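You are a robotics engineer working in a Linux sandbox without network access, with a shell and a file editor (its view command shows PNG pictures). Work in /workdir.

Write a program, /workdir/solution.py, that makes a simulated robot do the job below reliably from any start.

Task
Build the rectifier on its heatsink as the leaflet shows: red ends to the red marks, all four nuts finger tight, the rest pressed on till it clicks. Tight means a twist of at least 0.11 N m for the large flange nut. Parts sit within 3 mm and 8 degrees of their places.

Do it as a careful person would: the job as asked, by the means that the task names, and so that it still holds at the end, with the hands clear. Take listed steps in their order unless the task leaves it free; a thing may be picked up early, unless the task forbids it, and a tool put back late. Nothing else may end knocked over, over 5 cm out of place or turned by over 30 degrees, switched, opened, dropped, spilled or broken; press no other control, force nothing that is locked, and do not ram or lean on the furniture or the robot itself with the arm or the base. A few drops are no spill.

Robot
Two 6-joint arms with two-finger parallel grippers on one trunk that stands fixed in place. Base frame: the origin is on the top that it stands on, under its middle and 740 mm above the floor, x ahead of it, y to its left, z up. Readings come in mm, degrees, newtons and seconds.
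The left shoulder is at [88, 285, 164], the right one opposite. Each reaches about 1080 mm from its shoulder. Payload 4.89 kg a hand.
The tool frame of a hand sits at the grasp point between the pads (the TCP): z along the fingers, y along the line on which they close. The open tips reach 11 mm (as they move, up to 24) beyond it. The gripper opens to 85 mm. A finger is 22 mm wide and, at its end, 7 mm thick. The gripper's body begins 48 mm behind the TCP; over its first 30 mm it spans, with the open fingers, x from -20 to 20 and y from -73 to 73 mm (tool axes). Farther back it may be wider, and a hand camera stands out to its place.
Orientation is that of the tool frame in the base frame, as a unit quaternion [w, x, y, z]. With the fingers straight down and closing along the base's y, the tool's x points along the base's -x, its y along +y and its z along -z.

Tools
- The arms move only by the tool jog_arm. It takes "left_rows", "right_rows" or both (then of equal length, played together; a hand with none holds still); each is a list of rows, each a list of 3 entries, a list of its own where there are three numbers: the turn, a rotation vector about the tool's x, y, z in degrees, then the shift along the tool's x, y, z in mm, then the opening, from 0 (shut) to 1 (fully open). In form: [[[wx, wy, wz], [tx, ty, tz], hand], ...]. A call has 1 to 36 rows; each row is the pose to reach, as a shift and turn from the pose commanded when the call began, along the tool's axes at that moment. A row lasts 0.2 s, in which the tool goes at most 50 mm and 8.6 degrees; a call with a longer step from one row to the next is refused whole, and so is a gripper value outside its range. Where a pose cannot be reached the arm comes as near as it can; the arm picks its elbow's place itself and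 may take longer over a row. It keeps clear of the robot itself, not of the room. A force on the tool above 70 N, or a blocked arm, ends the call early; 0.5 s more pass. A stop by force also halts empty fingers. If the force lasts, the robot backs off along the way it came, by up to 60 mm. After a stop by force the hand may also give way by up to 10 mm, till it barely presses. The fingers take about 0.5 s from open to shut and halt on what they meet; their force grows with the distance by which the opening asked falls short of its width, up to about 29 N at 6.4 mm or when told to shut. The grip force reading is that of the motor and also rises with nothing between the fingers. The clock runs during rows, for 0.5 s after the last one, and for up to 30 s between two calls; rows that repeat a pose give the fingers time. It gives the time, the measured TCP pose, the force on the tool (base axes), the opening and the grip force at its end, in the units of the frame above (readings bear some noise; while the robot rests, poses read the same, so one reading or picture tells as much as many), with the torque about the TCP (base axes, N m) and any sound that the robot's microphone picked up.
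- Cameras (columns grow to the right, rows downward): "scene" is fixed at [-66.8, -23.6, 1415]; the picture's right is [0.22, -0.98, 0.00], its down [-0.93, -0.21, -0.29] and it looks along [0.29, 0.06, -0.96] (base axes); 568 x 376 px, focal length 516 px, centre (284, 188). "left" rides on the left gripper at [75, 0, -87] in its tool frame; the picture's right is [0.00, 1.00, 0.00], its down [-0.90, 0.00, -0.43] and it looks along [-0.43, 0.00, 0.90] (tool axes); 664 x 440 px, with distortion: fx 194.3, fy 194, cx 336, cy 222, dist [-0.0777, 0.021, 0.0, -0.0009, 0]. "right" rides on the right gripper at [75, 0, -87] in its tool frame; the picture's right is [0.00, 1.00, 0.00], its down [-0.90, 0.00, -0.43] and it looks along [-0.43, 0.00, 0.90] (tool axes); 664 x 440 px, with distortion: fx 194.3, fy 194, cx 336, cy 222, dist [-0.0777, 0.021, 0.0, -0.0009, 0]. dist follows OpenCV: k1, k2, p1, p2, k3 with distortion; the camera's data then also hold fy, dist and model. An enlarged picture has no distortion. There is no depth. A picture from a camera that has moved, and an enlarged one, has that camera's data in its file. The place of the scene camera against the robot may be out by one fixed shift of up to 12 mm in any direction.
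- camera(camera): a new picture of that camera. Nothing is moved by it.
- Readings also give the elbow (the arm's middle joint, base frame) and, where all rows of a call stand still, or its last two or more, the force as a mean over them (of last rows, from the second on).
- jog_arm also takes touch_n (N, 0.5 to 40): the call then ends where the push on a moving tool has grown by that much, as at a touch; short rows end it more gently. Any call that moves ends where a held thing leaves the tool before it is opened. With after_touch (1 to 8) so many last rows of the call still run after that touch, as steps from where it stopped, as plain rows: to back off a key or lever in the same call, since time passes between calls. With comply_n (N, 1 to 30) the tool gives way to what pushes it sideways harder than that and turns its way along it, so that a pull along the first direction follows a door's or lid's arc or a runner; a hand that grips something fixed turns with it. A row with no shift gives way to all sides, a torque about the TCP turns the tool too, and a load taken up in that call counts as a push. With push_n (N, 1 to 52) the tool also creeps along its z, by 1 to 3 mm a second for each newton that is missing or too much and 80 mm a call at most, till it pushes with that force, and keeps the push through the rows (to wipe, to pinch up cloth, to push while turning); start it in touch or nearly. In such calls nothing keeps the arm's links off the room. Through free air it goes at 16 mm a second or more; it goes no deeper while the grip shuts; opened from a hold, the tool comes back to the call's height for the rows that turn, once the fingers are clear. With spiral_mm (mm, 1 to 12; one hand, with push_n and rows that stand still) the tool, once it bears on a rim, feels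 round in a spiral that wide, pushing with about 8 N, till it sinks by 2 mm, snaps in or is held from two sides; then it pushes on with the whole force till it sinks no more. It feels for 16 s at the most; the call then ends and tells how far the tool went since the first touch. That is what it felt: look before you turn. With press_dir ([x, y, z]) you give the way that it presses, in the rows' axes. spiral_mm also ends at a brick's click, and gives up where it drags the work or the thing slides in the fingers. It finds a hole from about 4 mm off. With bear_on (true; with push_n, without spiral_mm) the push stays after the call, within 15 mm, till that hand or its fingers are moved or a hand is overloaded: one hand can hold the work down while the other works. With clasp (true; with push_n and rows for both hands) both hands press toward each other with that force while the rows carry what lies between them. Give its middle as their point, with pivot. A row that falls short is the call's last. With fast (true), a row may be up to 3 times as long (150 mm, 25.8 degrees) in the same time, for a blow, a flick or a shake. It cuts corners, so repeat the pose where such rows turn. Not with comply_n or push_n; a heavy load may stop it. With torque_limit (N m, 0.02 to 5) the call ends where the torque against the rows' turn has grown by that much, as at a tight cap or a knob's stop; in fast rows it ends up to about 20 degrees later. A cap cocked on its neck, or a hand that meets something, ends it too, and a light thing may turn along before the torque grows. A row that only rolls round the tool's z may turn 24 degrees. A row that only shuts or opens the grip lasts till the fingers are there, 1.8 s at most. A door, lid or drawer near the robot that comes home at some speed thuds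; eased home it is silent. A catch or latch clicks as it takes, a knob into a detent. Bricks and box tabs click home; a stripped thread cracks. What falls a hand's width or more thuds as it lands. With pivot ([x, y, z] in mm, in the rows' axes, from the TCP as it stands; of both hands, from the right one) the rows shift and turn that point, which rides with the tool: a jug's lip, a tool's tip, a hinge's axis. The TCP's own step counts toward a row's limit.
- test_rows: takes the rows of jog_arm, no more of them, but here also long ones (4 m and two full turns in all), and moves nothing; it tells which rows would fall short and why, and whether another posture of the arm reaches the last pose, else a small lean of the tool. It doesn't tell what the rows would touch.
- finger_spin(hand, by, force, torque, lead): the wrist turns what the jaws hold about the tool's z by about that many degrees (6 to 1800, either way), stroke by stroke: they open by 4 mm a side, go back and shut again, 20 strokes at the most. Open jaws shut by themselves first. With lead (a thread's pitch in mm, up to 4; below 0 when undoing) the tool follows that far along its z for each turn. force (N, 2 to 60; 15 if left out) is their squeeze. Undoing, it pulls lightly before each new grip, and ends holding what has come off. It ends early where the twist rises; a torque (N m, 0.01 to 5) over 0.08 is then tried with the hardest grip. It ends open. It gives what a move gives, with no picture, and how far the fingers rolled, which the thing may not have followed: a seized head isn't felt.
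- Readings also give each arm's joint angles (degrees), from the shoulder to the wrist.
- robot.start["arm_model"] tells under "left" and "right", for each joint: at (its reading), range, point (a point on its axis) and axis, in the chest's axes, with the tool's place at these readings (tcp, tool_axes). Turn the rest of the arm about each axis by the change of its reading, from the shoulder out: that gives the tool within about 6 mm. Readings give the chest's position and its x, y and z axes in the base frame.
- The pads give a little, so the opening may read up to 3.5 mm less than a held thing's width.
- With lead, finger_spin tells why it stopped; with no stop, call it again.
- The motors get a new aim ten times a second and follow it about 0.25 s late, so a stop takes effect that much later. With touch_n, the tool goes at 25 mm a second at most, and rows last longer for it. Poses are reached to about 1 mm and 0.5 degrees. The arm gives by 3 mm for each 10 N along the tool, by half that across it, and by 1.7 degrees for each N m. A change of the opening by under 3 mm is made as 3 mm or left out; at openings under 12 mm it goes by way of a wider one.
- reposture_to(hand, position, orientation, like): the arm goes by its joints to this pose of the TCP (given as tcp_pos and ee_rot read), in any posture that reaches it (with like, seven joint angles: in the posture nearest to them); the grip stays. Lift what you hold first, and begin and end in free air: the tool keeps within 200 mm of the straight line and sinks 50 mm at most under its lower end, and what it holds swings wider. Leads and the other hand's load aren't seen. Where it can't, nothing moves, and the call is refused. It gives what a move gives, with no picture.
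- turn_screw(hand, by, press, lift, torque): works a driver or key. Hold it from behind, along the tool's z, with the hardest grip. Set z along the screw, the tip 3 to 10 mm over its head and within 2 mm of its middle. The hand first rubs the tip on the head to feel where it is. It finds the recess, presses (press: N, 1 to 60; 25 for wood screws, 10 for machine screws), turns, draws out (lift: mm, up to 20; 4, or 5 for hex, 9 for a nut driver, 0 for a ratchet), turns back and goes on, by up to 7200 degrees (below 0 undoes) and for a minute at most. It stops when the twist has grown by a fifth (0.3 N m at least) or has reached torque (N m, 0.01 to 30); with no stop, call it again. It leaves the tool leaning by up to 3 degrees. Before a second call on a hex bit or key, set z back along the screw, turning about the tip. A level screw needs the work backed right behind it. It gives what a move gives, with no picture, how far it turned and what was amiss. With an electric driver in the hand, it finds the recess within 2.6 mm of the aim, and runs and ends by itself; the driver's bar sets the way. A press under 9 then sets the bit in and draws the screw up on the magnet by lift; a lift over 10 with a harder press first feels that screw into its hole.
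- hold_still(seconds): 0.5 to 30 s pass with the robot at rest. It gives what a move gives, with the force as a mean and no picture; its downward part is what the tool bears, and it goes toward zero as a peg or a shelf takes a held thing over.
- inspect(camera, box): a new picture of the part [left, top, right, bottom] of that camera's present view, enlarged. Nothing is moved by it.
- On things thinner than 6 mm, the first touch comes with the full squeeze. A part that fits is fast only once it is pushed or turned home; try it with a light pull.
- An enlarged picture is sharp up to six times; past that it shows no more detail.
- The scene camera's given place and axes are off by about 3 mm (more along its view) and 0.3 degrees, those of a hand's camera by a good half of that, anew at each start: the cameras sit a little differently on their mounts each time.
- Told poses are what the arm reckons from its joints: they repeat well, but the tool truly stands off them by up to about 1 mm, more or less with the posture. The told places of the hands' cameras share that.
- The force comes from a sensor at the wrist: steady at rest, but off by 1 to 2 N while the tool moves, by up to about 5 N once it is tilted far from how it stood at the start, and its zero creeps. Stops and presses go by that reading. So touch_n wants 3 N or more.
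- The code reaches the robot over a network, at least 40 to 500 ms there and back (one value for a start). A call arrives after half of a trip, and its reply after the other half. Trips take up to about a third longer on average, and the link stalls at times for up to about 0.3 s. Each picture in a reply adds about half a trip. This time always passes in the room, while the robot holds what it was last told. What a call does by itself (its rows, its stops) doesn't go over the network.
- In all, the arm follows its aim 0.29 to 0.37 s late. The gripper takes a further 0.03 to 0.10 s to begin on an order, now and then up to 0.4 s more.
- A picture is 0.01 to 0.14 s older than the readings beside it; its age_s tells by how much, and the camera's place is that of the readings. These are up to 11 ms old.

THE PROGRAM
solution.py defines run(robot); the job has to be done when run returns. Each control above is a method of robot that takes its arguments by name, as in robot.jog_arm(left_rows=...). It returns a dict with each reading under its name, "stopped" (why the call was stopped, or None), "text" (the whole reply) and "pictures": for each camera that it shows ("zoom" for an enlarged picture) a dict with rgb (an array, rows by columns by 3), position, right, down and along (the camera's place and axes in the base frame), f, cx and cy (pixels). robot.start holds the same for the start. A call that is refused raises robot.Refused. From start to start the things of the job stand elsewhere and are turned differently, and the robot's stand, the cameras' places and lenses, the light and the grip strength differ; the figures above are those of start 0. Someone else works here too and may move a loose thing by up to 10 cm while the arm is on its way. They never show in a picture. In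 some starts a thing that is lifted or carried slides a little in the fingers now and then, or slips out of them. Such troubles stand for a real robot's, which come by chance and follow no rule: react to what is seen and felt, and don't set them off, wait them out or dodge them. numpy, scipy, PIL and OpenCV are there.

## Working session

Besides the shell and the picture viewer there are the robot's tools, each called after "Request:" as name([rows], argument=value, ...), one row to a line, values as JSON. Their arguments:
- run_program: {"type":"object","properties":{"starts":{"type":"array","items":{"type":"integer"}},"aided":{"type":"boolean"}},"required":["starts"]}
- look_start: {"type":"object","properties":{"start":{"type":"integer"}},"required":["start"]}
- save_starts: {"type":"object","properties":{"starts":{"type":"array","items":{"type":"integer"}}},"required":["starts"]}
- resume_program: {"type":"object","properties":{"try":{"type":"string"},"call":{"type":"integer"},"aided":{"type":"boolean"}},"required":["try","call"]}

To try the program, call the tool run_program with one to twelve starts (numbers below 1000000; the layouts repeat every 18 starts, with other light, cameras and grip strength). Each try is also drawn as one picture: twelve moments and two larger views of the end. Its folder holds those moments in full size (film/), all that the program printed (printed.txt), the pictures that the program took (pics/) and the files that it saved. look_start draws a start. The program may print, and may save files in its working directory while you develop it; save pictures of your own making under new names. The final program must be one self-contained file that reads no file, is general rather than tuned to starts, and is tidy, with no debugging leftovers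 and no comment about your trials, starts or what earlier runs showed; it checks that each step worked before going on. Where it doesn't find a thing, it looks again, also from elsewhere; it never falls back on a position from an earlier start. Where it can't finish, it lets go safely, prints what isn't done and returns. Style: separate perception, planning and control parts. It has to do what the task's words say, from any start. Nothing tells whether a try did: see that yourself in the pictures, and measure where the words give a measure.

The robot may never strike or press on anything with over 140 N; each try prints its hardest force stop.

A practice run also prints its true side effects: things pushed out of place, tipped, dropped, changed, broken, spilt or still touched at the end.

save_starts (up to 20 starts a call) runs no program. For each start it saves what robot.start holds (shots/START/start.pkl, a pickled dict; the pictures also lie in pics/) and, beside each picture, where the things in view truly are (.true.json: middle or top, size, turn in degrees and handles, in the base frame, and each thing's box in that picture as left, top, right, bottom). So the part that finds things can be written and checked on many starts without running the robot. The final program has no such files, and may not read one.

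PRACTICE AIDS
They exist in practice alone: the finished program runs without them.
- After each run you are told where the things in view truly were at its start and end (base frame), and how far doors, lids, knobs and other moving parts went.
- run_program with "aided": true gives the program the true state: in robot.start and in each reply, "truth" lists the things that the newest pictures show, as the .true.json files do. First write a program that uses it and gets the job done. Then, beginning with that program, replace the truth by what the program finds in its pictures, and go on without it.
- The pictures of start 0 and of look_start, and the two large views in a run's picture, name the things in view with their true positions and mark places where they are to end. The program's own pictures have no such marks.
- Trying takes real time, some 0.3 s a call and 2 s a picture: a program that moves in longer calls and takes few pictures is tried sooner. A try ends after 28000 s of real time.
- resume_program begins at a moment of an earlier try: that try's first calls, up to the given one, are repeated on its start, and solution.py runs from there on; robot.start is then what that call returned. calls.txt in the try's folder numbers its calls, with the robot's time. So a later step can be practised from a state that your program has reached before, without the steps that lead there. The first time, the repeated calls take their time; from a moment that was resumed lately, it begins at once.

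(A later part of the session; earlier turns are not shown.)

```bash
cd /workdir && cat src/28_bench.py src/32_space.py
```

```text
class Bench:
    """What is known of the work place: the heatsink, the leaflet, the loose things, how many
    steps are done, and how often each cell of the bench has been looked at."""

    def __init__(self, heatsink):
        self.origin = self.heatsink = heatsink
        self.leaflet_finder, self.leaflet = LeafletFinder(heatsink), None
        self.loose, self.refuted, self.lost, self.done = [], [], {}, 0
        self.mishaps, self.riddles, self.searched, self.stirred = [], [], [], False
        x, y = np.meshgrid(np.arange(-600, 521, 20.0), np.arange(-360, 401, 20.0))
        outside = (np.abs(x) > 112) | (np.abs(y) > 82)
        self.cells = apply(heatsink, np.c_[x[outside], y[outside], np.full(outside.sum(), -HEATSINK_TOP)])
        self.odds = np.where((np.abs(x + 10) < 450) & (y > -300) & (y < 240), 1.0, 0.05)[outside]
        self.looks = np.zeros(len(self.cells))

    @property
    def outline(self):
        """The part of the bench that belongs to this job."""
        return apply(self.origin, np.c_[oblong(1260, 790, -115, 25), np.full(4, -HEATSINK_TOP)])

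    def place(self, step):
        return self.heatsink @ step.place

    def fitted(self):
        return [(step.kind.shape, self.place(step)) for step in STEPS[:self.done]]

    def fitted_nuts(self):
        return [(shape, where) for shape, where in self.fitted() if shape is NUT.shape]

    def cover(self):
        """The work as something that hides what lies behind it, but not what lies on it."""
        return [(assembly_shape(self.done), shifted(self.heatsink, -Z * 3))]

    def overlap(self, shape, where):
        """How deep a shape at a pose would reach into the bench or what stays on it."""
        return -min(apply(where, shape.hull)[:, 2].min(),
                    *(shape_gap(shape, where, other, there, 1.0) for other, there in self.fixtures()))

    def fixtures(self):
        """The things that stay where they are, as (shape, pose)."""
        leaflet = [] if self.leaflet is None else [(LEAFLET, self.leaflet)]
        return [(HEATSINK_BODY, self.heatsink), *self.fitted(), *leaflet]

    def left(self, kind):
        """How many things of a kind are still loose."""
        return kind.count - sum(step.kind is kind for step in STEPS[:self.done])

    def known(self, kind):
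        """The likeliest finds of a kind, no more than there can be."""
        things = sorted((thing for thing in self.loose if thing.kind is kind), key=lambda t: -t.quality)
        return things[:self.left(kind)]

    def obstacles(self, but=None):
        return self.fixtures() + [(kind.shape, thing.pose) for kind in KINDS
                                  for thing in self.known(kind) if thing is not but]

    def add(self, thing):
        """Takes in a find, unless a better one stands in the same spot."""
        thing.quality -= 0.1 * sum(kind is thing.kind and np.linalg.norm(spot - thing.middle) < 15
                                   for kind, spot in self.refuted)
        rivals = [other for other in self.loose if np.linalg.norm((other.middle - thing.middle)[:2])
                  < (0.4 * thing.kind.shape.radius + 8 if other.kind.colour == thing.kind.colour else 9)
                  and (other.kind is LINK_REST) == (thing.kind is LINK_REST)]
        if all(thing.quality > other.quality - 0.03 for other in rivals):
            self.loose = [other for other in self.loose if other not in rivals] + [thing]

    def remove(self, thing):
        """A thing has left its spot, so what it hid has not been seen."""
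        self.loose = [other for other in self.loose if other is not thing]
        under = apply(inverse(thing.pose), self.cells) - thing.kind.shape.middle
        self.looks[(np.abs(under) < (thing.kind.shape.high - thing.kind.shape.low) / 2 + 12).all(1)] = 0

    def suspect(self, spot, radius):
        """Something may have turned up near a spot."""
        near = np.linalg.norm(self.cells[:, :2] - spot[:2], axis=1) < radius
        self.looks[near], self.stirred = -1, True

    def refute(self, thing):
        """A thing is not as it was seen: it may lie nearby, and a like find counts for less."""
        self.remove(thing)
        self.refuted.append((thing.kind, thing.middle))
        self.suspect(thing.middle, 130)

    def lose(self, kind, spot):
        """A part has got away near a spot, and may lie any way up."""
        self.lost[kind] = spot * (1, 1, 0)
        self.suspect(spot, 150)

    def next_riddle(self, kind):
        """The spot, not yet searched, of the unexplained patch that is most like a part, or None."""
        size = np.prod((kind.shape.high - kind.shape.low)[:2])
        taken = [spot for other, spot in self.searched if other is kind]
        taken += [thing.middle for thing in self.loose if thing.quality > CLEAR_FIND and thing.kind.grips]
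        riddles = [(abs(math.log(area / size)), spot) for colour, area, spot in self.riddles
                   if colour == kind.colour and all(np.linalg.norm(spot - other) > 25 for other in taken)]
        unlikeness, spot = min(riddles, key=lambda riddle: riddle[0], default=(math.inf, None))
        if unlikeness > 1.5:
            return None
        self.searched.append((kind, spot))
        return spot

    def mishaps_near(self, side, tool):
        """How often an arm has already failed at about this pose."""
        return sum(side == other and max(np.divide(gap(tool, there), (12, 12))) < 1
                   for other, there in self.mishaps)

    def wanted(self):
        """How much is to be gained from a look at each cell."""
        return self.odds * 0.12 ** self.looks


TRAVEL_MARGIN = 18.0
LINK_MARGIN, CAMERA_MARGIN, LOAD_MARGIN = 27.0, 7.0, -10.0
CLUTTER_TOP = 50.0
PARKING = [np.array([swing, 150, 760, 0, 0, 0], float) for swing in (75, 120, 20, -30)]


class Room:
    """What the arms keep clear of: walls (outward normal, offset) and boxes (pose, low, high).
    The `works` are boxes that the hands go near only when they have something to do there."""

    def __init__(self, walls, boxes, works):
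        self.normals = np.array([normal for normal, _ in walls], float)
        self.offsets = np.array([offset for _, offset in walls], float)
        self.boxes, self.works = [self._box(*box) for box in boxes], [self._box(*box) for box in works]

    @staticmethod
    def _box(frame, low, high):
        return inverse(frame), np.add(low, high) / 2, np.subtract(high, low) / 2

    @staticmethod
    def _box_gap(box, spheres):
        back, middle, half = box
        beyond = np.abs(apply(back, spheres[:, :3]) - middle) - half
        return (np.linalg.norm(np.maximum(beyond, 0), axis=1) + np.minimum(beyond.max(1), 0)
                - spheres[:, 3]).min()

    def clearance(self, spheres):
        walls = (self.offsets - spheres[:, :3] @ self.normals.T - spheres[:, 3:]).min()
        return min(walls, *(self._box_gap(box, spheres) for box in self.boxes))

    def headroom(self, spheres):
        """The gap to the work and to whatever may lie on the bench."""
        return min((spheres[:, 2] - spheres[:, 3]).min() - CLUTTER_TOP,
                   *(self._box_gap(box, spheres) for box in self.works))


def unknown_room():
    """The space that is free wherever the heatsink may stand."""
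    return Room([(X, 540), (Y, 650), (-Y, 650)], [(np.eye(4), (-600, 200, -700), (-185, 900, 310))],
                [(np.eye(4), (380, -900, 0), (900, 900, 270))])


def known_room(bench):
    """The walls, a cabinet, the neighbour's things and the leaflet, as they stand to the heatsink."""
    x, y = bench.origin[:2, 3]
    leaflet, half = bench.leaflet, LEAFLET_WIDTH / 2 + 6
    if leaflet is None:
        leaflet, half = bench.origin @ pose((0, 165, -HEATSINK_TOP)), half + 80
    top = max([HEATSINK.high[2]] + [step.place[2, 3] + step.kind.shape.high[2] for step in STEPS[:bench.done]])
    return Room([(X, x + 430), (Y, y + 760)],
                [(pose((x, y, 0)), (-900, 280, -700), (-505, 800, 230)),
                 (pose((x, y, 0)), (100, -1200, 0), (430, -560, 270)),
                 (leaflet @ pose(rotation=turn(X * -30)), (-half, 0, 0), (half, 120, 310))],
                [(bench.heatsink, (-106, -75, -HEATSINK_TOP), (106, 75, top)),
                 *((thing.pose, thing.kind.shape.low, thing.kind.shape.high)
                   for thing in bench.loose if thing.stray)])


def load_spheres(shape, held):
    """Spheres that enclose a shape held at a pose in the tool's frame."""
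    size = shape.high - shape.low
    longest, count = size.argmax(), math.ceil(size.max() / 18)
    centres = np.tile(shape.middle, (count, 1))
    centres[:, longest] = shape.low[longest] + size[longest] * (np.arange(count) + 0.5) / count
    size[longest] /= count
    return np.c_[apply(held, centres), np.full(count, np.linalg.norm(size) / 2)]


class Space:
    """The free space of one arm, given the room, the other arm's spheres and what it carries
    (spheres in the tool's frame)."""

    def __init__(self, linkage, room, other, load=None):
        self.linkage, self.room, self.other = linkage, room, other
        load = np.zeros((0, 4)) if load is None else load
        self.carried = np.vstack([HAND_BEADS, FINGER_BEADS, load])
        self.margins = np.repeat([CAMERA_MARGIN, LINK_MARGIN, LOAD_MARGIN],
                                 [1, len(self.carried) - len(load) - 1, len(load)])

    def _hand(self, tool):
        return np.c_[apply(tool, self.carried[:, :3]), self.carried[:, 3]]

    def gaps(self, posture, travelling=True):
        """The gaps of a posture to the room, the mast, the arms' links and the things below.
        At work, the hand and its load may come near the room and these things."""
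        if not self.linkage.allows(posture):
            return np.full(5, -np.inf)
        upper, fore, wrist, _ = self.linkage.spheres(posture)
        hand = self._hand(self.linkage.tool(posture))
        outer = np.vstack([upper[5:], fore, wrist])
        wrist_caps = 2 * wrist[[5, 10]] - wrist[[6, 11]]
        shy = np.vstack([outer, wrist_caps, hand if travelling else hand[:0]])
        mast = min(sphere_gap(outer, MAST), sphere_gap(hand, MAST, np.minimum(self.margins, 0)))
        own = min(sphere_gap(wrist, upper) - LINK_MARGIN, sphere_gap(hand, upper, self.margins),
                  sphere_gap(hand, fore) + 10)
        return np.array([self.room.clearance(shy), mast, own,
                         min(sphere_gap(outer, self.other) - LINK_MARGIN,
                             sphere_gap(hand, self.other, self.margins)),
                         self.room.headroom(shy)])

    def clearance(self, posture, travelling=True):
        return self.gaps(posture, travelling).min()

    def hover(self, tool, way, least):
        """The pose from which the tool goes in: back along a way till it is free to travel."""
        for distance in np.arange(least, 240, 6.0):
            raised = shifted(tool, way * distance)
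            there = self._hand(raised)
            if min(self.room.headroom(there), self.room.clearance(there)) > 4:
                break
        return raised

    def steps(self, start, goal, length=42.0, angle=7.5):
        """Postures from start to goal, close enough together to be rows."""
        shares = np.linspace(0, 1, 9)[:, None]
        tools = [self.linkage.tool(p) for p in start + shares * (goal - start)]
        longest = np.max([gap(a, b) for a, b in zip(tools, tools[1:])], 0) * 8
        count = max(1, math.ceil(max(longest[0] / length, longest[1] / angle,
                                     abs(goal[0] - start[0]) / 9)))
        return start + np.arange(1, count + 1)[:, None] / count * (goal - start)

    def path(self, start, goal):
        """Postures that lead from start to goal with room to spare, or None."""
        lead_in = self._lead_in(start)
        start = lead_in[-1]
        at_ends = np.minimum(self.gaps(start), self.gaps(goal)) - 2
        if not np.isfinite(at_ends).all():
            return None
        for margin in (TRAVEL_MARGIN, TRAVEL_MARGIN / 3):
            needed = np.minimum(margin, at_ends)
            for vias in self._detours(start, goal):
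                if all((self.gaps(via) >= needed).all() for via in vias):
                    corners = [start, *vias, goal]
                    postures = np.vstack([self.steps(a, b) for a, b in zip(corners, corners[1:])])
                    order = np.argsort(np.arange(len(postures)) % 4, kind="stable")
                    if all((self.gaps(p) >= needed).all() for p in postures[order]):
                        return [*lead_in[1:], *postures]
        return None

    def _lead_in(self, posture):
        """A posture and, where it is at the end of the arm's range, small steps back into that."""
        easy, postures = np.array([posture[0], 450, max(posture[2], 450), 0, 0, 0]), [posture]
        while len(postures) < 8 and not self.linkage.allows(postures[-1]):
            postures.append(postures[-1] + 0.025 * (easy - posture))
        return postures

    @staticmethod
    def _detours(start, goal):
        def raised(posture, height):
            return np.r_[posture[:2], max(posture[2], height), posture[3:]]

        yield []
        top = max(start[2], goal[2])
        for rise in (0, 40, 90, 160):
            yield [raised(start, top + rise), raised(goal, top + rise)]
        chance = np.random.default_rng(0)
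        for attempt in range(400):
            ends = [start, goal] if attempt % 2 else [start + chance.random() * (goal - start)]
            scatter = np.array([12, 90, 70, 10, 10, 0]) * (0.5 + attempt % 160 / 80)
            vias = [end + scatter * chance.normal(size=6) + [0, 0, 40, 0, 0, 0] for end in ends]
            if attempt % 4 == 1:
                vias[0][5], vias[1][5] = start[5], goal[5]
                vias.insert(1, np.r_[vias[0][:5], goal[5]] if attempt % 8 == 1
                            else np.r_[vias[1][:5], start[5]])
            yield vias
```

```bash
cd /workdir && cat dev/trace.py dev/p1.py dev/g3.py dev/g4.py dev/build.py; cat src/12_parts.py
```

```text
# ---- development tracing
import pickle, time, traceback, builtins
np.set_printoptions(precision=2,suppress=True,linewidth=200)
LOG=[]; TRUTH=[None]; TRACE=open('trace.txt','w'); CLOCK=[0.0]
T0=[time.time()]
class Watchdog(Exception): pass
def tr(*a):
    if time.time()-T0[0]>3000: T0[0]+=600; raise Watchdog('real time is up')
    TRACE.write(f'[{CLOCK[0]:6.1f}] '+' '.join(str(x) for x in a)+'\n'); TRACE.flush()
def print(*a):
    tr('PRINT',*a)
    if not str(a[0]).endswith(': done'): builtins.print(f'[{CLOCK[0]:.0f}]',' '.join(str(x) for x in a)[:130])
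def f2(a): return np.round(np.asarray(a,float),2).tolist()
def vid(view): return getattr(view,'number',None)
_view=Arm._view
def _v(self,picture):
    v=_view(self,picture); v.number=len(LOG)
    LOG.append(dict(tag='',arm=self.side,clock=CLOCK[0],view=dict(jpg=cv2.imencode('.jpg',v.rgb[...,::-1],[1,96,cv2.IMWRITE_JPEG_SAMPLING_FACTOR,cv2.IMWRITE_JPEG_SAMPLING_FACTOR_444])[1],told=v.told,focal=v.focal,centre=v.centre,distortion=v.distortion,tool=v.tool,opening=v.opening,mount=v.mount),calls=[],truth=TRUTH[0]))
    return v
Arm._view=_v
_call=Arm.call; NCALL=[0]
def _c(self,name,**a):
    r=_call(self,name,**a); NCALL[0]+=1
    if 'clock' in r: CLOCK[0]=r['clock']
    TRUTH[0]=r.get('truth')
    if name not in ('camera','inspect'):
        extra=[l[:160] for l in r['text'].split('\n') if l.strip() and not l.startswith(('clock','left_','right_','chest')) and 'joints allow' not in l and 'head pan' not in l and not (r['stopped'] and r['stopped'] in l)]
        opts={k:v for k,v in a.items() if 'rows' not in k and k!='hand'}
        if opts or extra or r['stopped'] or VERBOSE:
            s=self.side; tr(f'  #{NCALL[0]}',name,s[0],len(a.get(s+'_rows',[])),opts,r[s+'_tcp_pos'],'F',r[s+'_wrist_force'],'w',r[s+'_grip_width'],(r['stopped'] or '')[:90],*extra)
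    return r
Arm.call=_c; VERBOSE=False
def kname(x): return x.name if isinstance(x,Kind) else ('T',x.kind.name,x.pose.copy(),x.quality) if isinstance(x,Thing) else x
def note(view,name,**d):
    e=LOG[view.number]; e['tag']+=name+' '; e['calls'].append((name,d))
def diff(a,b,shape,axes=np.eye(3)): return f2(axes.T@(apply(a,shape.middle)-apply(b,shape.middle))),f2(axes.T@turn_vector(a[:3,:3]@b[:3,:3].T))
def wrapf(name,after):
    f=globals()[name]
    def g(*a,**k):
        r=f(*a,**k); after(r,*a,**k); return r
    globals()[name]=g
wrapf('fit_mount',lambda r,vs:([note(v,'pads') for v in vs],tr(' mount',vid(vs[0]),f2(r.pose[:3,3]),f2(turn_vector(r.pose)),round(r.share,2))))
wrapf('examine',lambda r,v,t,ks,tu,sp,fx:(note(v,'examine',kind=t.kind.name,start=t.pose.copy(),pose=r.pose if r else None,spheres=sp.astype('f4')),tr(' examine',vid(v),t.kind.name,f2(t.middle),r and (round(r.quality,2),diff(r.pose,t.pose,t.kind.shape),'up',f2(r.pose[2,:3])))))
wrapf('find_stray',lambda r,ss:([note(s.view,'stray',kind=s.kind.name,H=s.bench.heatsink,done=s.bench.done,pose=r and r.pose,spheres=s.spheres.astype('f4'),spot=s.spot,reach=s.reach) for s in ss],tr(' SEARCH',[vid(s.view) for s in ss],ss[0].kind.name,f2(ss[0].spot),r and (f2(r.middle),'up',f2(r.pose[2,:3])))))
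_si=Search.__init__
def _s(self,view,spheres,bench,kind,spot,reach): _si(self,view,spheres,bench,kind,spot,reach); self.spheres,self.spot,self.reach=spheres,spot,reach
Search.__init__=_s
wrapf('fit_lying',lambda r,v,t,w:(note(v,'lying',kind=t.kind.name,start=t.pose.copy(),pose=r.pose),tr(' lying',vid(v),round(r.share,2),diff(r.pose,t.pose,t.kind.shape))))
wrapf('fit_held',lambda r,v,k,h:(note(v,'held',kind=k.name,start=v.tool@h,pose=r.pose),tr(' held',vid(v),round(r.share,2),diff(r.pose,v.tool@h,k.shape,v.tool[:3,:3]))))
wrapf('fit_work',lambda r,v,d,H,c,dist:(note(v,'work',done=d,start=H,pose=r.pose),tr(' work',vid(v),round(r.share,2),r.count,diff(r.pose,H,HEATSINK),f2(r.pose[:3,3]))))
wrapf('fit_placed',lambda r,v,k,p,o:(note(v,'placed',kind=k.name,start=p,pose=r.pose),tr(' placed',vid(v),round(r.share,2),diff(r.pose,p,k.shape))))
def wrapm(cls,name,before=None,after=None):
    f=getattr(cls,name)
    def g(self,*a,**k):
        if before: before(self,*a,**k)
        r=f(self,*a,**k)
        if after: after(self,r,*a,**k)
        return r
    setattr(cls,name,g)
def things(b): return ' '.join(f"{t.kind.name.split()[0 if 'sleeved' in t.kind.name else -1][:4]}{t.quality:.2f}@{t.middle[0]:.0f},{t.middle[1]:.0f}"+(f't{angle_between(t.pose[:3,2],Z):.0f}' if t.pose[2,2]<.99 else '') for t in b.loose)
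def _plan(self,r,low,high,tiles):
    first=len(LOG)-1-len(tiles); LOG[first]['tag']+='plan '; LOG[first]['calls'].append(('plan',dict(low=low,high=high,n=1+len(tiles),spheres=self.crew.spheres().astype('f4'),H=self.bench and self.bench.heatsink,done=self.bench and self.bench.done)))
    tr('plan view',first,self.arm.side,f2(self.arm.tool[:3,3]),round(heading(-self.arm.tool[:3,0])),low.round(),high.round(),len(tiles))
wrapm(Job,'plan_view',after=_plan)
wrapm(Job,'take_in',after=lambda s,r,*a:tr(' known',things(s.bench),'leaflet',s.bench.leaflet is not None and f2(s.bench.leaflet[:2,3]),'unseen',round(((s.bench.looks<=0)*s.bench.odds).sum()/s.bench.odds.sum(),2)))
wrapm(Job,'choose',after=lambda s,r,t,st:tr('move',st.name,r[0].kind.name,f2(r[0].middle),r[1].side,'park',r[1].parking,'grip',r[0].kind.grips.index(r[1].hold.grip),'open',r[1].opening,'cost',round(r[1].cost,1),'lean',round(angle_between((r[0].pose@r[1].hold.tool)[:3,2],-Z)),'final' if r[1].final else f2(r[1].goal[:3,3])))
STATES={}
def _state(s,step):
    b=s.bench; STATES[NCALL[0]]=dict(H=b.heatsink,leaflet=b.leaflet,done=b.done,looks=b.looks.copy(),loose=[(t.kind.name,t.pose,t.quality,t.stray) for t in b.loose],lost={k.name:v for k,v in b.lost.items()},mounts={k:(a.mount,a.calibrated) for k,a in s.crew.arms.items()},side=s.arm.side,parking=s.crew.parking)
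    tr(f'== attempt {step.name} after call {NCALL[0]}')
wrapm(Job,'attempt',before=_state)
RESUME=None; HOOK=None
def run(robot):
    try:
        if RESUME:
            if 'left' not in robot.start.get('pictures',{}) or 'right' not in robot.start['pictures']:
                robot.start['pictures']={c:robot.camera(camera=c)['pictures'][c] for c in ('left','right')}; NCALL[0]+=2
            st=pickle.loads(RESUME); NCALL[0]+=st['call']; job=Job(robot); b=job.bench=Bench(st['H']); K={k.name:k for k in KINDS}
            b.leaflet=st['leaflet']; b.leaflet_finder.best=lambda:st['leaflet']; b.done=st['done']; b.looks[:]=st['looks']; b.loose=[Thing(K[k],*r) for k,*r in st['loose']]; b.lost={K[k]:v for k,v in st.get('lost',{}).items()}
            for k,(m,c) in st['mounts'].items(): job.crew.arms[k].mount,job.crew.arms[k].mount_share=m,0.9*c
            job.crew.arm=job.crew.arms[st['side']]; job.crew.parking=st['parking']; job.planner()
            job.find_heatsink=job.survey=lambda:True
        else: job=Job(robot)
        if HOOK: HOOK(job)
        else: job.run()
    except Exception:
        tr(traceback.format_exc()); builtins.print(traceback.format_exc()[-700:])
    finally:
        pickle.dump(LOG,open('log.pkl','wb')); pickle.dump(STATES,open('states.pkl','wb'))
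"""offline planning over the layouts with true poses"""
exec(open('/workdir/dev/lib.py').read())
st=pickle.load(open('/workdir/shots/0/start.pkl','rb'))
LK={s:Linkage(st['arm_model'][s],np.array(st['chest position'])) for s in ('left','right')}
def spheres(PP): return np.vstack([MAST]+[np.vstack(LK[s].spheres(LK[s].posture(p.tool))[:3]) for s,p in zip(('right','left'),PP)])
import os
def layout(n):
    f=f'/workdir/dev/cache_{n}.pkl'
    if not os.path.exists(f):
        PP=plans(36+n); F=[Finder(p,spheres(PP)) for p in PP]; H=max([x for x in [f.heatsink() for f in F] if x],key=lambda x:x.count*x.share).pose
        b=Bench(H)
        for x in F: b.leaflet_finder.add(x)
        b.leaflet=b.leaflet_finder.best()
        for p in PP:
            x=Finder(p,spheres(PP),b.fixtures()); x.keep_to(b.outline)
            for t in x.parts(): b.add(t)
        for k in KINDS:
            for t in truth(n):
                if t['name']==k.name and len(b.known(k))<k.count and all(np.linalg.norm(o.middle[:2]-t['centre'][:2])>25 for o in b.known(k)):
                    print('   from truth',k.name,t['centre']); b.loose.append(Thing(k,true_pose(t,k),0.7))
        pickle.dump((H,b.leaflet,[(t.kind.name,t.pose,t.quality) for t in b.loose]),open(f,'wb'))
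    H,L,things=pickle.load(open(f,'rb')); b=Bench(H); b.leaflet=L; b.looks[:]=1
    b.loose=[Thing(kind_of(k),p,q) for k,p,q in things]
    return b
def simulate(b,verbose=True):
    active,posture='right',LK['right'].posture(pose((275,-60,390),pointing_down(0))); out=[]; ok=True
    for step in STEPS:
        for attempt in range(5):
            t0=time.time(); P=Planner(b,LK,active,posture); known=b.known(step.kind)
            if not known: out.append(step.name+' UNKNOWN'); break
            thing=known[0]; m=P.direct(thing,step) or P.relay(thing,step); tag=''
            if m is None: thing,m=P.clear_away(thing); tag='CLEAR '
            if m is None: out.append(f'{step.name} NO PLAN {known[0].middle.round()} {time.time()-t0:.0f}s'); b.loose.remove(known[0]); ok=False; break
            lk=LK[m.side]; e=Space(lk,P.room,P.parked[m.side,m.parking]); l=Space(lk,P.room,P.parked[m.side,m.parking],m.hold.load)
            G=thing.pose@m.hold.tool; E=m.goal@m.hold.tool
            start=posture if m.side==active else PARKING[0]; flags=''
            if m.side!=active and Space(LK[active],P.room,P.parked[active,0]).path(posture,PARKING[m.parking]) is None: flags+=' NOPARK'
            if e.path(start,lk.posture(e.hover(G,-G[:3,2],60))) is None: flags+=' NOPATH1'
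            if l.path(lk.posture(l.hover(G,Z,40)),lk.posture(l.hover(E,Z,40))) is None: flags+=' NOPATH2'
            ok&=not flags
            active,posture=m.side,lk.posture(e.hover(E,-E[:3,2],60))
            lean=angle_between(G[:3,2],-Z); dt=time.time()-t0; gi=step.kind.grips.index(m.hold.grip) if thing.kind is step.kind else 0
            out.append(f"{tag}{step.name.split()[-1][:3]}:{m.side[0]}{m.cost:.0f}"+(f'g{gi}' if gi and not step.kind.round else '')+(f'p{m.parking}' if m.parking else '')+(f'L{lean:.0f}' if lean>3 else '')+('' if m.final else f'>relay{thing.middle[:2].round()}{m.goal[:2,3].round()}')+(f'({dt:.0f}s)' if dt>2 else '')+flags)
            b.loose.remove(thing)
            if m.final: break
            b.loose.append(Thing(thing.kind,m.goal,0.95))
        else: ok=False
        b.done+=1
    return ok,' '.join(out)
if __name__=='__main__':
    for n in [int(a) for a in sys.argv[1:]] or range(18):
        print(n,*simulate(layout(n)),flush=True)
"""made-up layouts: usage seed count"""
__name__='x'; exec(open('/workdir/dev/p1.py').read())
BASES=np.array([LK[s].base[:2] for s in LK])
def gaps_of(b,t):
    pts=apply(t.pose,t.kind.shape.points)[:,:2]
    o=min(shape_gap(t.kind.shape,t.pose,k.shape,u.pose,80) for k in KINDS for u in b.known(k) if u is not t)
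    f=[shape_gap(t.kind.shape,t.pose,s,p,80) for s,p in b.fixtures()]
    return np.array([o,*f,cdist(pts,BASES).min(),np.linalg.norm(pts,axis=1).min(),(pts[:,0]-b.heatsink[0,3]).min()+300,(b.heatsink[0,3]+300-pts[:,0]).min()])
def made_up(seed):
    rng=np.random.default_rng(seed); b=layout(seed%18)
    b.loose=[t for k in KINDS for t in b.known(k)]
    for t in b.loose:
        if t.kind is LINK_REST: continue
        old=t.pose
        for k in range(200):
            t.pose=resting(t.kind,Z,rng.uniform(0,360),np.r_[apply(old,t.kind.shape.middle)[:2]+rng.uniform(-60,60,2),0])
            if (gaps_of(b,t)>LIM).all(): break
        else: t.pose=old
    return b
LIM=np.array([4,8,16,85,85,15,42])
if sys.argv[1]=='stats':
    G=[]
    for n in range(18):
        b=layout(n)
        for k in KINDS:
            for t in b.known(k):
                if k is not LINK_REST: G.append(gaps_of(b,t))
    print(np.sort(G,0)[:14].round())
elif sys.argv[1]!='none':
    for seed in range(int(sys.argv[1]),int(sys.argv[1])+int(sys.argv[2])):
        t0=time.time(); ok,s=simulate(made_up(seed)); print(seed,seed%18,ok,f'{time.time()-t0:.0f}s',s if not ok or 'relay' in s else '',flush=True)
import sys; cases=sys.argv[1:]; sys.argv=['x','none']
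exec(open('/workdir/dev/p4.py').read()); exec(open('/workdir/dev/g3.py').read())
for c in cases:
    seed,x,y=map(int,c.split(',')); b=made_up(seed); t=min(b.loose,key=lambda t:np.linalg.norm(t.middle[:2]-(x,y)))
    st=[k for k,s in enumerate(STEPS) if s.kind is t.kind][-1]
    b.done=st; b.loose=[u for u in b.loose if u is t or b.left(u.kind) and u.kind is not t.kind]
    print(seed,t.kind.name,gaps_of(b,t)[[0,1,-5,-4]].round()); why(b,t,4)
import glob,sys
src=''.join(open(f).read() for f in sorted(glob.glob('/workdir/src/*.py')))
for extra in sys.argv[1:]: src+='\n\n'+open(extra).read()
src=src.rstrip()+'\n'
compile(src,'solution.py','exec')
open('/workdir/solution.py','w').write(src)
print(len(src.split('\n')),'lines')
def module_shape():
    solids = [block((-17, 17), (-47, 47), (0, 5), None),
              block((-17, 17), (-33, 33), (5, 25), "black", 2.0),
              block((-17.1, 17.1), (-33.4, -30.6), (12, 24.2), "red", 0.6)]
    holes = []
    for side in (-1, 1):
        solids += [block((-10.9, 10.9), (side * 11.1, side * 28.9), (25, 25.8), "brass"),
                   turned([(4, 25.8), (4, 34.6), (3.05, 36.5)], "brass", 0, side * 20, 16),
                   block((side * 16.5, side * 17.05), (-16.2, 24.2), (8.5, 21), None)]
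        holes.append(Mark(circle(2.85, 0, side * 41, 16), 5, depth=5))
    return Shape(solids, holes, 2.0)


def link_shape(sleeve):
    tab = [(67 + x * thick, y * wide, z) for x in (-1, 1) for y in (-1, 1)
           for thick, wide, z in ((1.5, 10, 18), (1.5, 10, 40.3), (0.3, 8.6, 42.3))]
    return Shape([block((-70, 45), (-10, 10), (0, 3), "copper"),
                  block((45, 63.5), (-10.4, 10.4), (0.4, 3.2), sleeve),
                  block((63.5, 70.5), (-12, 12), (0.4, 18), sleeve, 1.0),
                  block((44, 68.5), (-10, 10), (0, 0.3), "copper", drawn=False),
                  Solid(tab, "copper")],
                 [Mark(circle(4.55, x, 0, 20), z, "hole", 3, facing)
                  for x in LINK_HOLES for z, facing in ((3, 1), (0, -1))], 2.0)


def capacitor_shape():
    foot = [(x * (7 - cut), y * (15.5 - cut), z) for x in (-1, 1) for y in (-1, 1)
            for cut, z in ((1.0, 0), (0, 1.3), (0, 9))]
    return Shape([Solid(foot, "yellow"), block((-7, 7), (-15.5, 15.5), (7, 25.8), "yellow", 2.0)],
                 spacing=1.2)


def switch_shape():
    return Shape([turned([(6.85, 0), (8, 1.2), (8, 6.8)], None),
                  turned([(8, 6.8), (8, 17.8), (7, 19)], "white"),
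                  turned([(2.55, 19), (2.55, 19.3)], "red", sides=16)],
                 [Mark(circle(radius), 0, colour, facing=-1, drawn=False)
                  for radius, colour in ((6.8, "white"), (2.5, "blank"))], 1.2)


def nut_shape():
    return Shape([turned([(8.8, 0), (8.8, 1.1), (6.4, 2.4)], "steel"),
                  turned([(7.52, 1.5), (7.52, 11)], "steel", sides=6)],
                 [Mark(circle(4.15, sides=16), 11, "hole"),
                  Mark(circle(4.15, sides=16), 0, "hole", facing=-1)], 1.0)


def boot_shape():
    return Shape([block((-6, 6), (-13.8, 13.8), (0, 24.5), "red"),
                  block((-6, 6), (-13.9, 13.9), (24.5, 27.5), "red", 0.8)], spacing=1.2)


def sensor_shape():
    clips = [block((-6, 6), (side * 13.5, side * 17.5), (15, 17), "white") for side in (-1, 1)]
    return Shape([block((-11, 11), (-19, 19), (0, 15), "blue")] + clips,
                 [Mark(oblong(3.6, 20.6), 15, "hole")], 1.2)


def heatsink_shape():
    """In its frame z = 0 is the top face, and the red marks lie toward -y."""
    solids = [block((-99.1, 99.1), (-64.1, 64.1), (-4, 0), None),
              block((-88.55, -67.45), (-55.05, -16.95), (0, 8), None),
              block((66, 90), (23, 47), (0, 6), None)]
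    marks = [Mark(oblong(14.4, 31.4, -78, -36), 8, depth=8), Mark(circle(8.2, 78, 35), 6, depth=6)]
    for x in (-36, 36):
        marks += [Mark(oblong(24, 8, x, -57), 0.05, "red"), Mark(oblong(31, 70, x), 0.05)]
        solids += [turned([(2.6, 0), (2.6, 8), (1.05, 11)], None, x, y, 8) for y in (-41, 41)]
    return Shape(solids, marks, 2.5)


def rest_shape():
    return Shape([block((-51, -39), (-50, 50), (0, 14), "wood"),
                  block((39, 51), (-50, 50), (0, 14), "wood"),
                  block((-39, 39), (-12, 12), (0, 4), "wood")], spacing=3.0)


FULL_OPENING = 85.0


def tip_reach(width):
    """How far the finger tips reach beyond the TCP at an opening."""
    return 25.0 - 57.15 * (1 - math.sqrt(1 - ((width / 2 - 5.6) / 57.15) ** 2))


def pads_shape(width):
    """The two finger pads at an opening, in the tool's frame."""
    tip, inner = tip_reach(width), width / 2 + 0.1
    outline = ((11, tip - 37.3), (11, tip - 3.4), (8.4, tip))
    return Shape([Solid([(k * x, side * (inner + y), z) for x, z in outline for k in (-1, 1)
                         for y in layer], None)
                  for side in (-1, 1) for layer in ((0, 1.56), (1.56, 6.6))], spacing=1.2)


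@functools.lru_cache(maxsize=None)
def hand_shape(width):
    """The whole gripper with its camera at an opening, in the tool's frame."""
    tip, inner = tip_reach(width), width / 2
    solids = [block((-20, 20), (-42, 42), (-105, -48), None),
              block((-56, 38), (-38, 38), (-150, -82), None),
              block((38, 98), (-21, 21), (-126, -84), None)]
    for side in (-1, 1):
        linkage = ((12, inner, tip - 38), (12, inner + 16, tip - 38), (13, inner + 32, tip - 43),
                   (19.5, 63 + width / 8, tip - 92), (19.5, 7, -80), (19.5, inner, tip - 48))
        solids += [block((-11, 11), (side * inner, side * (inner + 6.7)), (tip - 38, tip), None),
                   block((-8, 8), (side * (inner + 6), side * (inner + 13.5)), (tip - 38, tip - 6), None),
                   Solid([(k * x, side * y, z) for x, y, z in linkage for k in (-1, 1)], None)]
    return Shape(solids, spacing=5.0)


class Grip:
    """Where a part can be pinched: the line of closing, the width there, and the patch for the
    pads, given by its middle, half its length and half its height. They `cover` that much of it."""

    def __init__(self, axis, width, middle, half_length, half_height, cover=0.28):
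        self.axis, self.width, self.middle, self.cover = unit(axis), width, np.array(middle, float), cover
        self.up = X if self.axis[2] else Z
        steps = np.array(list(itertools.product(np.linspace(-1, 1, 7), repeat=2)))
        self.patch = self.middle + steps @ [half_length * np.cross(self.up, self.axis), half_height * self.up]


def round_grips(width, height, half_height, cover):
    return tuple(Grip(turn(Z * angle) @ X, width, (0, 0, height), 4.0, half_height, cover)
                 for angle in range(0, 180, 30))


class Kind:
    """A kind of part, found by a patch of its `colour` of some least area and width. `period` is
    the turn about its z after which it looks the same (0: any), `ups` are the directions in its
    frame that can point up when it lies on the bench. The best grips come first. `mark` is a
    colour that tells it from its like, or its top from its bottom."""

    def __init__(self, name, shape, colour, least_patch, period, grips=(), ups=(Z,), count=1, mark=None):
        self.name, self.shape, self.colour, self.period = name, shape, colour, period
        self.least_area, self.least_width = least_patch
        self.grips, self.ups, self.count, self.mark = grips, ups, count, mark
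        self.round = period < 90
        self.unsteady = colour == "copper"

    def yaws(self, up, fineness):
        """Turns about the vertical that differ for a lie: the larger the part, the more of them."""
        span = (self.period or 1) if abs(up[2]) > 0.99 else 360
        return np.arange(0, span, min(15, fineness / self.shape.radius))


LINK_HOLES = (-54.0, 18.0)
LINK_GRIPS = (Grip(X, 3.0, (67, 0, 30), 8, 10), Grip(Y, 24.0, (67, 0, 10), 3, 7),
              Grip(Z, 3.0, (0, 0, 1.5), 7, 8),
              *(Grip(Y, 20.0, (x, 0, 1.0), 6, 2.5, 0.85) for x in (14, -8, 34)))
LINK_UPS = (Z, unit((0.018, 1, 0)), unit((0.018, -1, 0)), unit((0.28, 0, -1)))
BOX_UPS = (Z, X, Y, -Z)

MODULE = Kind("diode module", module_shape(), "black", (200, 4), 360,
              (Grip(X, 34.0, (0, 0, 15), 8, 8), Grip(Y, 66.4, (0, 0, 17), 8, 6),
               Grip(X, 34.0, (0, 16, 15), 8, 8), Grip(X, 34.0, (0, -16, 15), 8, 8),
               Grip(X, 34.0, (0, 0, 5), 8, 5)),
              (Z, X, -X, unit((0.69, 0, -0.72)), unit((-0.69, 0, -0.72))), count=2)
CAPACITOR = Kind("snubber capacitor", capacitor_shape(), "yellow", (120, 0), 180,
                 (Grip(Y, 31.0, (0, 0, 17.5), 5, 6.5), Grip(X, 14.0, (0, 0, 17.5), 8, 6.5),
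                  Grip(Z, 25.8, (0, 0, 12.9), 11, 5)), BOX_UPS)
SWITCH = Kind("thermal switch", switch_shape(), "white", (50, 0), 0,
              (*round_grips(16.0, 13.2, 4.5, 0.55), Grip(Z, 19.3, (0, 0, 9.6), 5, 5)), (Z, X, -Z),
              mark="red")
BLACK_LINK, RED_LINK = (Kind(sleeve + " sleeved link", link_shape(sleeve), "copper", (200, 0), 360,
                             LINK_GRIPS, LINK_UPS, mark=sleeve) for sleeve in ("black", "red"))
NUT = Kind("large flange nut", nut_shape(), "steel", (40, 0), 60,
           (*round_grips(15.0, 7.2, 3.6, 0.6), *round_grips(17.6, 0.5, 5.0, 0.85),
            Grip(Z, 11.0, (0, 0, 5.5), 6, 6, 0.5)),
           (Z, unit((1, 0, -0.14)), unit((0, 1, -0.23)), -Z), count=4)
BOOT = Kind("terminal boot", boot_shape(), "red", (120, 0), 180,
            (Grip(Y, 27.6, (0, 0, 16), 5, 8), Grip(X, 12.0, (0, 0, 16), 8, 8),
             Grip(Z, 27.5, (0, 0, 13.7), 10, 4)), BOX_UPS)
SENSOR = Kind("current sensor", sensor_shape(), "blue", (120, 0), 180,
              (Grip(Y, 38.0, (0, 0, 8.5), 8, 6), Grip(X, 22.0, (0, 0, 8.5), 8, 6),
               Grip(Z, 15.0, (0, 0, 7.5), 8, 8)), BOX_UPS)
LINK_REST = Kind("link rest", rest_shape(), "wood", (500, 0), 180)
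KINDS = (BLACK_LINK, RED_LINK, MODULE, LINK_REST, CAPACITOR, SENSOR, BOOT, SWITCH, NUT)

HEATSINK = heatsink_shape()
HEATSINK_TOP = 46.0
HEATSINK_BODY = Shape([block((-106, 106), (-75, 75), (-HEATSINK_TOP, -22), None),
                       block((-100, 100), (-65, 65), (-22, 0), None)] + HEATSINK.solids[1:],
                      spacing=6.0)
LEAFLET_WIDTH = 420.0
LEAFLET = Shape([Solid([(x * LEAFLET_WIDTH / 2, y, z) for x in (-1, 1)
                        for y, z in ((0, 0), (153, 265), (193, 0))], None)], spacing=20.0)
PAD_TOP, LINK_THICKNESS, COLLAR_TOP, STUD_TOP, PITCH = 25.8, 3.0, 18.0, 36.5, 1.25


class Step:
    """One part to fit: its place in the heatsink's frame, how it is made fast there, and how far
    above that place it first meets the work. `press` is the height of the face to press on."""

    def __init__(self, name, kind, place, fastening, entry, press=None):
        self.name, self.kind, self.place = name, kind, place
        self.fastening, self.entry, self.press = fastening, entry, press


RED_PLACE, BLACK_PLACE = pose((18, -20, PAD_TOP)), pose((-18, 20, PAD_TOP), turn(Z * 180))
ON_TAB, NUT_SEAT = pose((67, 0, COLLAR_TOP)), PAD_TOP + LINK_THICKNESS
STEPS = (Step("first diode module", MODULE, pose((36, 0, 0)), "click", 11.0, 25.0),
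         Step("second diode module", MODULE, pose((-36, 0, 0)), "click", 11.0, 25.0),
         Step("snubber capacitor", CAPACITOR, pose((-78, -36, 0)), "click", 8.0, 25.8),
         Step("thermal switch", SWITCH, pose((78, 35, 0)), "click", 6.0, 19.3),
         Step("red link", RED_LINK, RED_PLACE, "lay", STUD_TOP - PAD_TOP),
         Step("black link", BLACK_LINK, BLACK_PLACE, "lay", STUD_TOP - PAD_TOP),
         *(Step(f"nut {number}", NUT, pose((x, y, NUT_SEAT)), "screw", STUD_TOP - NUT_SEAT)
           for number, (x, y) in enumerate(((36, -20), (-36, 20), (-36, -20), (36, 20)), 1)),
         Step("terminal boot", BOOT, RED_PLACE @ ON_TAB, "click", 24.3, 27.5),
         Step("current sensor", SENSOR, BLACK_PLACE @ ON_TAB, "click", 24.3, 15.0))


@functools.lru_cache(maxsize=None)
def assembly_shape(count):
    """The heatsink with the parts of the first steps, but for the nuts, whose turn is unknown."""
    solids, marks = list(HEATSINK.solids), list(HEATSINK.marks)
    for step in STEPS[:count]:
        if step.kind is not NUT:
            solids += [solid.placed(step.place) for solid in step.kind.shape.solids]
            marks += [mark.placed(step.place) for mark in step.kind.shape.marks]
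    return Shape(solids, marks, 2.0)
```

```bash
cd /workdir && cat src/00_head.py src/10_shapes.py; grep -n "def pointing_down" -A8 src/*.py; grep -n "class Thing" -A22 src/*.py
```

```text
"""Builds the welder's rectifier on its heatsink, in the order of the leaflet.

Lengths are in mm, angles in degrees, poses are 4 x 4 matrices in the base frame.
The file has five parts: shapes, perception, planning, control and the job itself.
"""
import contextlib
import copy
import functools
import itertools
import math
import re

import cv2
import numpy as np
from scipy.spatial import ConvexHull
from scipy.spatial.distance import cdist
from scipy.spatial.transform import Rotation

X, Y, Z = np.eye(3)


class Setback(Exception):
    """A step did not work out; the job may try it again. The weight tells how much that speaks
    against the pose of the arm: with 1 another pose is better, with 2 this one is of no use."""

    def __init__(self, message, weight=0):
        super().__init__(message)
        self.weight = weight


def unit(v):
    v = np.asarray(v, float)
    return v / np.linalg.norm(v, axis=-1, keepdims=True)


def turn(vector):
    """Rotation matrix of a rotation vector in degrees."""
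    return Rotation.from_rotvec(np.asarray(vector, float), degrees=True).as_matrix()


def turn_vector(matrix):
    return Rotation.from_matrix(matrix[:3, :3]).as_rotvec(degrees=True)


def pose(position=(0, 0, 0), rotation=None):
    result = np.eye(4)
    result[:3, 3] = position
    if rotation is not None:
        result[:3, :3] = rotation
    return result


def inverse(frame):
    return pose(-frame[:3, :3].T @ frame[:3, 3], frame[:3, :3].T)


def apply(frame, points):
    return np.asarray(points, float) @ frame[:3, :3].T + frame[:3, 3]


def shifted(frame, offset):
    return pose(frame[:3, 3] + offset, frame[:3, :3])


def angle_between(a, b):
    return math.degrees(math.acos(np.clip(unit(a) @ unit(b), -1, 1)))


def wrap(angle, period=360.0):
    return (angle + period / 2) % period - period / 2


def heading(vector):
    return math.degrees(math.atan2(vector[1], vector[0]))


def gap(a, b):
    """Distance and angle between two poses."""
    return (np.linalg.norm(a[:3, 3] - b[:3, 3]),
            np.linalg.norm(turn_vector(a[:3, :3].T @ b[:3, :3])))


# ======================================================================================
# Shapes: the parts as convex solids, flat marks and holes
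# ======================================================================================

class Solid:
    """A convex solid of one colour, with its faces and edges."""

    def __init__(self, points, colour, drawn=True):
        self.points, self.colour, self.drawn = np.asarray(points, float), colour, drawn
        hull, planes = ConvexHull(self.points), []
        self.volume = hull.volume
        for plane in hull.equations:
            if not any(np.abs(plane - known).max() < 1e-4 for known in planes):
                planes.append(plane)
        self.planes = np.array(planes)
        self.faces, sides = [], {}
        for number, plane in enumerate(self.planes):
            corners = np.flatnonzero(np.abs(self.points @ plane[:3] + plane[3]) < 1e-3)
            spokes = self.points[corners] - self.points[corners].mean(0)
            across = np.cross(plane[:3], spokes[0])
            corners = corners[np.argsort(np.arctan2(spokes @ across, spokes @ spokes[0]))]
            self.faces.append(corners)
            for a, b in zip(corners, np.roll(corners, -1)):
                sides.setdefault((min(a, b), max(a, b)), []).append(number)
        self.edges = [(a, b, *pair) for (a, b), pair in sides.items() if len(pair) == 2]

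    def placed(self, frame):
        return Solid(apply(frame, self.points), self.colour, self.drawn)

    def hides(self, points, eye):
        """Which of the points lie behind this solid, seen from the eye."""
        depth = points @ self.planes[:, :3].T + self.planes[:, 3] + 0.04
        slope = (self.planes[:, :3] @ eye + self.planes[:, 3] + 0.04) - depth
        crossing = -depth / np.where(np.abs(slope) < 1e-9, 1e-9, slope)
        enter = np.where(slope < 0, crossing, 0).max(1)
        leave = np.where(slope >= 0, crossing, 1).min(1)
        return enter < leave


class Mark:
    """A convex outline on a face that looks up (or down); with a depth, the rim of a hole."""

    def __init__(self, outline, z, colour=None, depth=0.0, facing=1, drawn=True):
        self.points = np.c_[outline, np.full(len(outline), float(z))]
        self.colour, self.depth, self.normal, self.drawn = colour, depth, facing * Z, drawn

    def placed(self, frame):
        points = apply(frame, self.points)
        return Mark(points[:, :2], points[0, 2], self.colour, self.depth, self.normal[2], self.drawn)

    def shows(self, points, eye):
        """Which points at the bottom of the hole are seen through its mouth."""
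        share = (self.points[0, 2] - points[:, 2]) / (eye[2] - points[:, 2])
        through = points[:, :2] + share[:, None] * (eye[:2] - points[:, :2])
        corner = self.points[:, :2]
        side = np.roll(corner, -1, 0) - corner
        inward = unit(np.c_[-side[:, 1], side[:, 0]])
        return (through @ inward.T - (corner * inward).sum(1)).min(1) > 0.15


def block(xs, ys, zs, colour, bevel=0.0, drawn=True):
    middle = np.array([np.mean(xs), np.mean(ys), np.mean(zs)])
    half = np.abs([xs[1] - xs[0], ys[1] - ys[0], zs[1] - zs[0]]) / 2
    signs = np.array(list(itertools.product((-1, 1), repeat=3)))
    halves = [half - bevel * (1 - axis) for axis in np.eye(3)] if bevel else [half]
    return Solid(np.vstack([middle + signs * h for h in halves]), colour, drawn)


def circle(radius, x=0.0, y=0.0, sides=24):
    angles = np.arange(sides) * 2 * np.pi / sides
    return np.c_[x + radius * np.cos(angles), y + radius * np.sin(angles)]


def oblong(width, length, x=0.0, y=0.0):
    return np.array([[-1, -1], [1, -1], [1, 1], [-1, 1]]) * [width / 2, length / 2] + [x, y]


def turned(profile, colour, x=0.0, y=0.0, sides=24):
    """A solid of revolution from (radius, height) pairs."""
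    return Solid(np.vstack([np.c_[circle(r, x, y, sides), np.full(sides, z)]
                            for r, z in profile]), colour)


class Shape:
    """Solids and marks in one frame, with points sampled along all their edges."""

    def __init__(self, solids, marks=(), spacing=1.5):
        self.solids, self.marks = list(solids), list(marks)
        corners, edges = [], []
        for solid in self.solids:
            first = len(corners)
            corners.extend(solid.points)
            if solid.drawn:
                edges += [(first + a, first + b, solid.planes[f, :3], solid.planes[g, :3], -1)
                          for a, b, f, g in solid.edges]
        for number, mark in enumerate(self.marks):
            for sunk in {0.0, mark.depth} if mark.drawn else ():
                first, count = len(corners), len(mark.points)
                corners.extend(mark.points - sunk * mark.normal)
                edges += [(first + k, first + (k + 1) % count, mark.normal, mark.normal,
                           number if sunk else -1) for k in range(count)]
        self.corners = np.array(corners)
        samples = []
        for a, b, *rest in edges:
            count = max(1, round(np.linalg.norm(self.corners[a] - self.corners[b]) / spacing))
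            samples += [(a, b, (k + 0.5) / count, *rest) for k in range(count)]
        self.start, self.end, self.share, self.left, self.right, self.hole = (
            np.array(column) for column in zip(*samples))
        run = self.corners[self.end] - self.corners[self.start]
        self.points = self.corners[self.start] + self.share[:, None] * run
        self.tangents = unit(run)
        self.sharp = ((self.left * self.right).sum(1) < 0.9) | np.all(self.left == self.right, 1)
        self.hull = self.corners[ConvexHull(self.corners).vertices]
        self.low, self.high = self.hull.min(0), self.hull.max(0)
        self.middle = (self.low + self.high) / 2
        self.centroid = np.average([solid.points.mean(0) for solid in self.solids], 0,
                                   [solid.volume for solid in self.solids])
        self.radius = np.linalg.norm(self.hull - self.middle, axis=1).max()
        self.planes = np.vstack([solid.planes for solid in self.solids])
        self.firsts = np.cumsum([0] + [len(solid.planes) for solid in self.solids[:-1]])

    def distance(self, points, far):
        """About how near the nearest of the points comes (below 0: inside), at most `far`."""
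        points = points[((points > self.low - far) & (points < self.high + far)).all(1)]
        if not len(points):
            return far
        heights = points @ self.planes[:, :3].T + self.planes[:, 3]
        return min(far, np.maximum.reduceat(heights, self.firsts, axis=1).min())

    def hides(self, points, eye):
        hidden = np.zeros(len(points), bool)
        for solid in self.solids:
            hidden |= solid.hides(points, eye)
        return hidden

    def visible(self, eye):
        """Numbers of the edge samples that can be seen from the eye (in the shape's frame)."""
        sight = unit(eye - self.points)
        left, right = (self.left * sight).sum(1) > 0.02, (self.right * sight).sum(1) > 0.02
        seen = np.flatnonzero(np.where(self.sharp, left | right, left ^ right)
                              & (np.abs((self.tangents * sight).sum(1)) < 0.97))
        tested = self.points[seen]
        clear = np.ones(len(seen), bool)
        for number in set(self.hole[seen]) - {-1}:
            inside, mark = self.hole[seen] == number, self.marks[number]
            clear[inside] = mark.shows(tested[inside], eye)
            tested[inside] += mark.depth * mark.normal
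        return seen[clear & ~self.hides(tested, eye)]


def shape_gap(first, first_pose, second, second_pose, far=10.0):
    """The distance between two shapes, at most `far`."""
    between = inverse(first_pose) @ second_pose
    if np.linalg.norm(apply(between, second.middle) - first.middle) > first.radius + second.radius + far:
        return far
    return min(first.distance(apply(between, second.points), far),
               second.distance(apply(inverse(between), first.points), far))


src/30_kinematics.py:9:def pointing_down(yaw, lean=0.0):
src/30_kinematics.py-10-    """Tool orientation turned by yaw about the vertical and leaned about its closing line."""
src/30_kinematics.py-11-    return turn(Z * yaw) @ FINGERS_DOWN @ turn(Y * lean)
src/30_kinematics.py-12-
src/30_kinematics.py-13-
src/30_kinematics.py-14-def beads(start, end, radius, count):
src/30_kinematics.py-15-    return np.c_[np.linspace(start, end, count), np.full(count, radius)]
src/30_kinematics.py-16-
src/30_kinematics.py-17-
src/26_find.py:29:class Thing:
src/26_find.py-30-    """A part of some kind at a pose. `quality` tells how well the pictures bore it out.
src/26_find.py-31-    A `stray` was found by a search, and need not lie flat on the bench."""
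src/26_find.py-32-
src/26_find.py-33-    def __init__(self, kind, where, quality=1.0, stray=False):
src/26_find.py-34-        self.kind, self.pose, self.quality, self.stray = kind, where, quality, stray
src/26_find.py-35-
src/26_find.py-36-    @property
src/26_find.py-37-    def middle(self):
src/26_find.py-38-        return apply(self.pose, self.kind.shape.middle)
src/26_find.py-39-
src/26_find.py-40-    @property
src/26_find.py-41-    def hull(self):
src/26_find.py-42-        return apply(self.pose, self.kind.shape.hull)
src/26_find.py-43-
src/26_find.py-44-
src/26_find.py-45-def tip_over(up):
src/26_find.py-46-    """The least rotation that makes a direction point straight up."""
src/26_find.py-47-    axis = np.cross(up, Z)
src/26_find.py-48-    return turn((unit(axis) if axis.any() else X) * angle_between(up, Z))
src/26_find.py-49-
src/26_find.py-50-
src/26_find.py-51-def resting(kind, up, yaw, spot):
```

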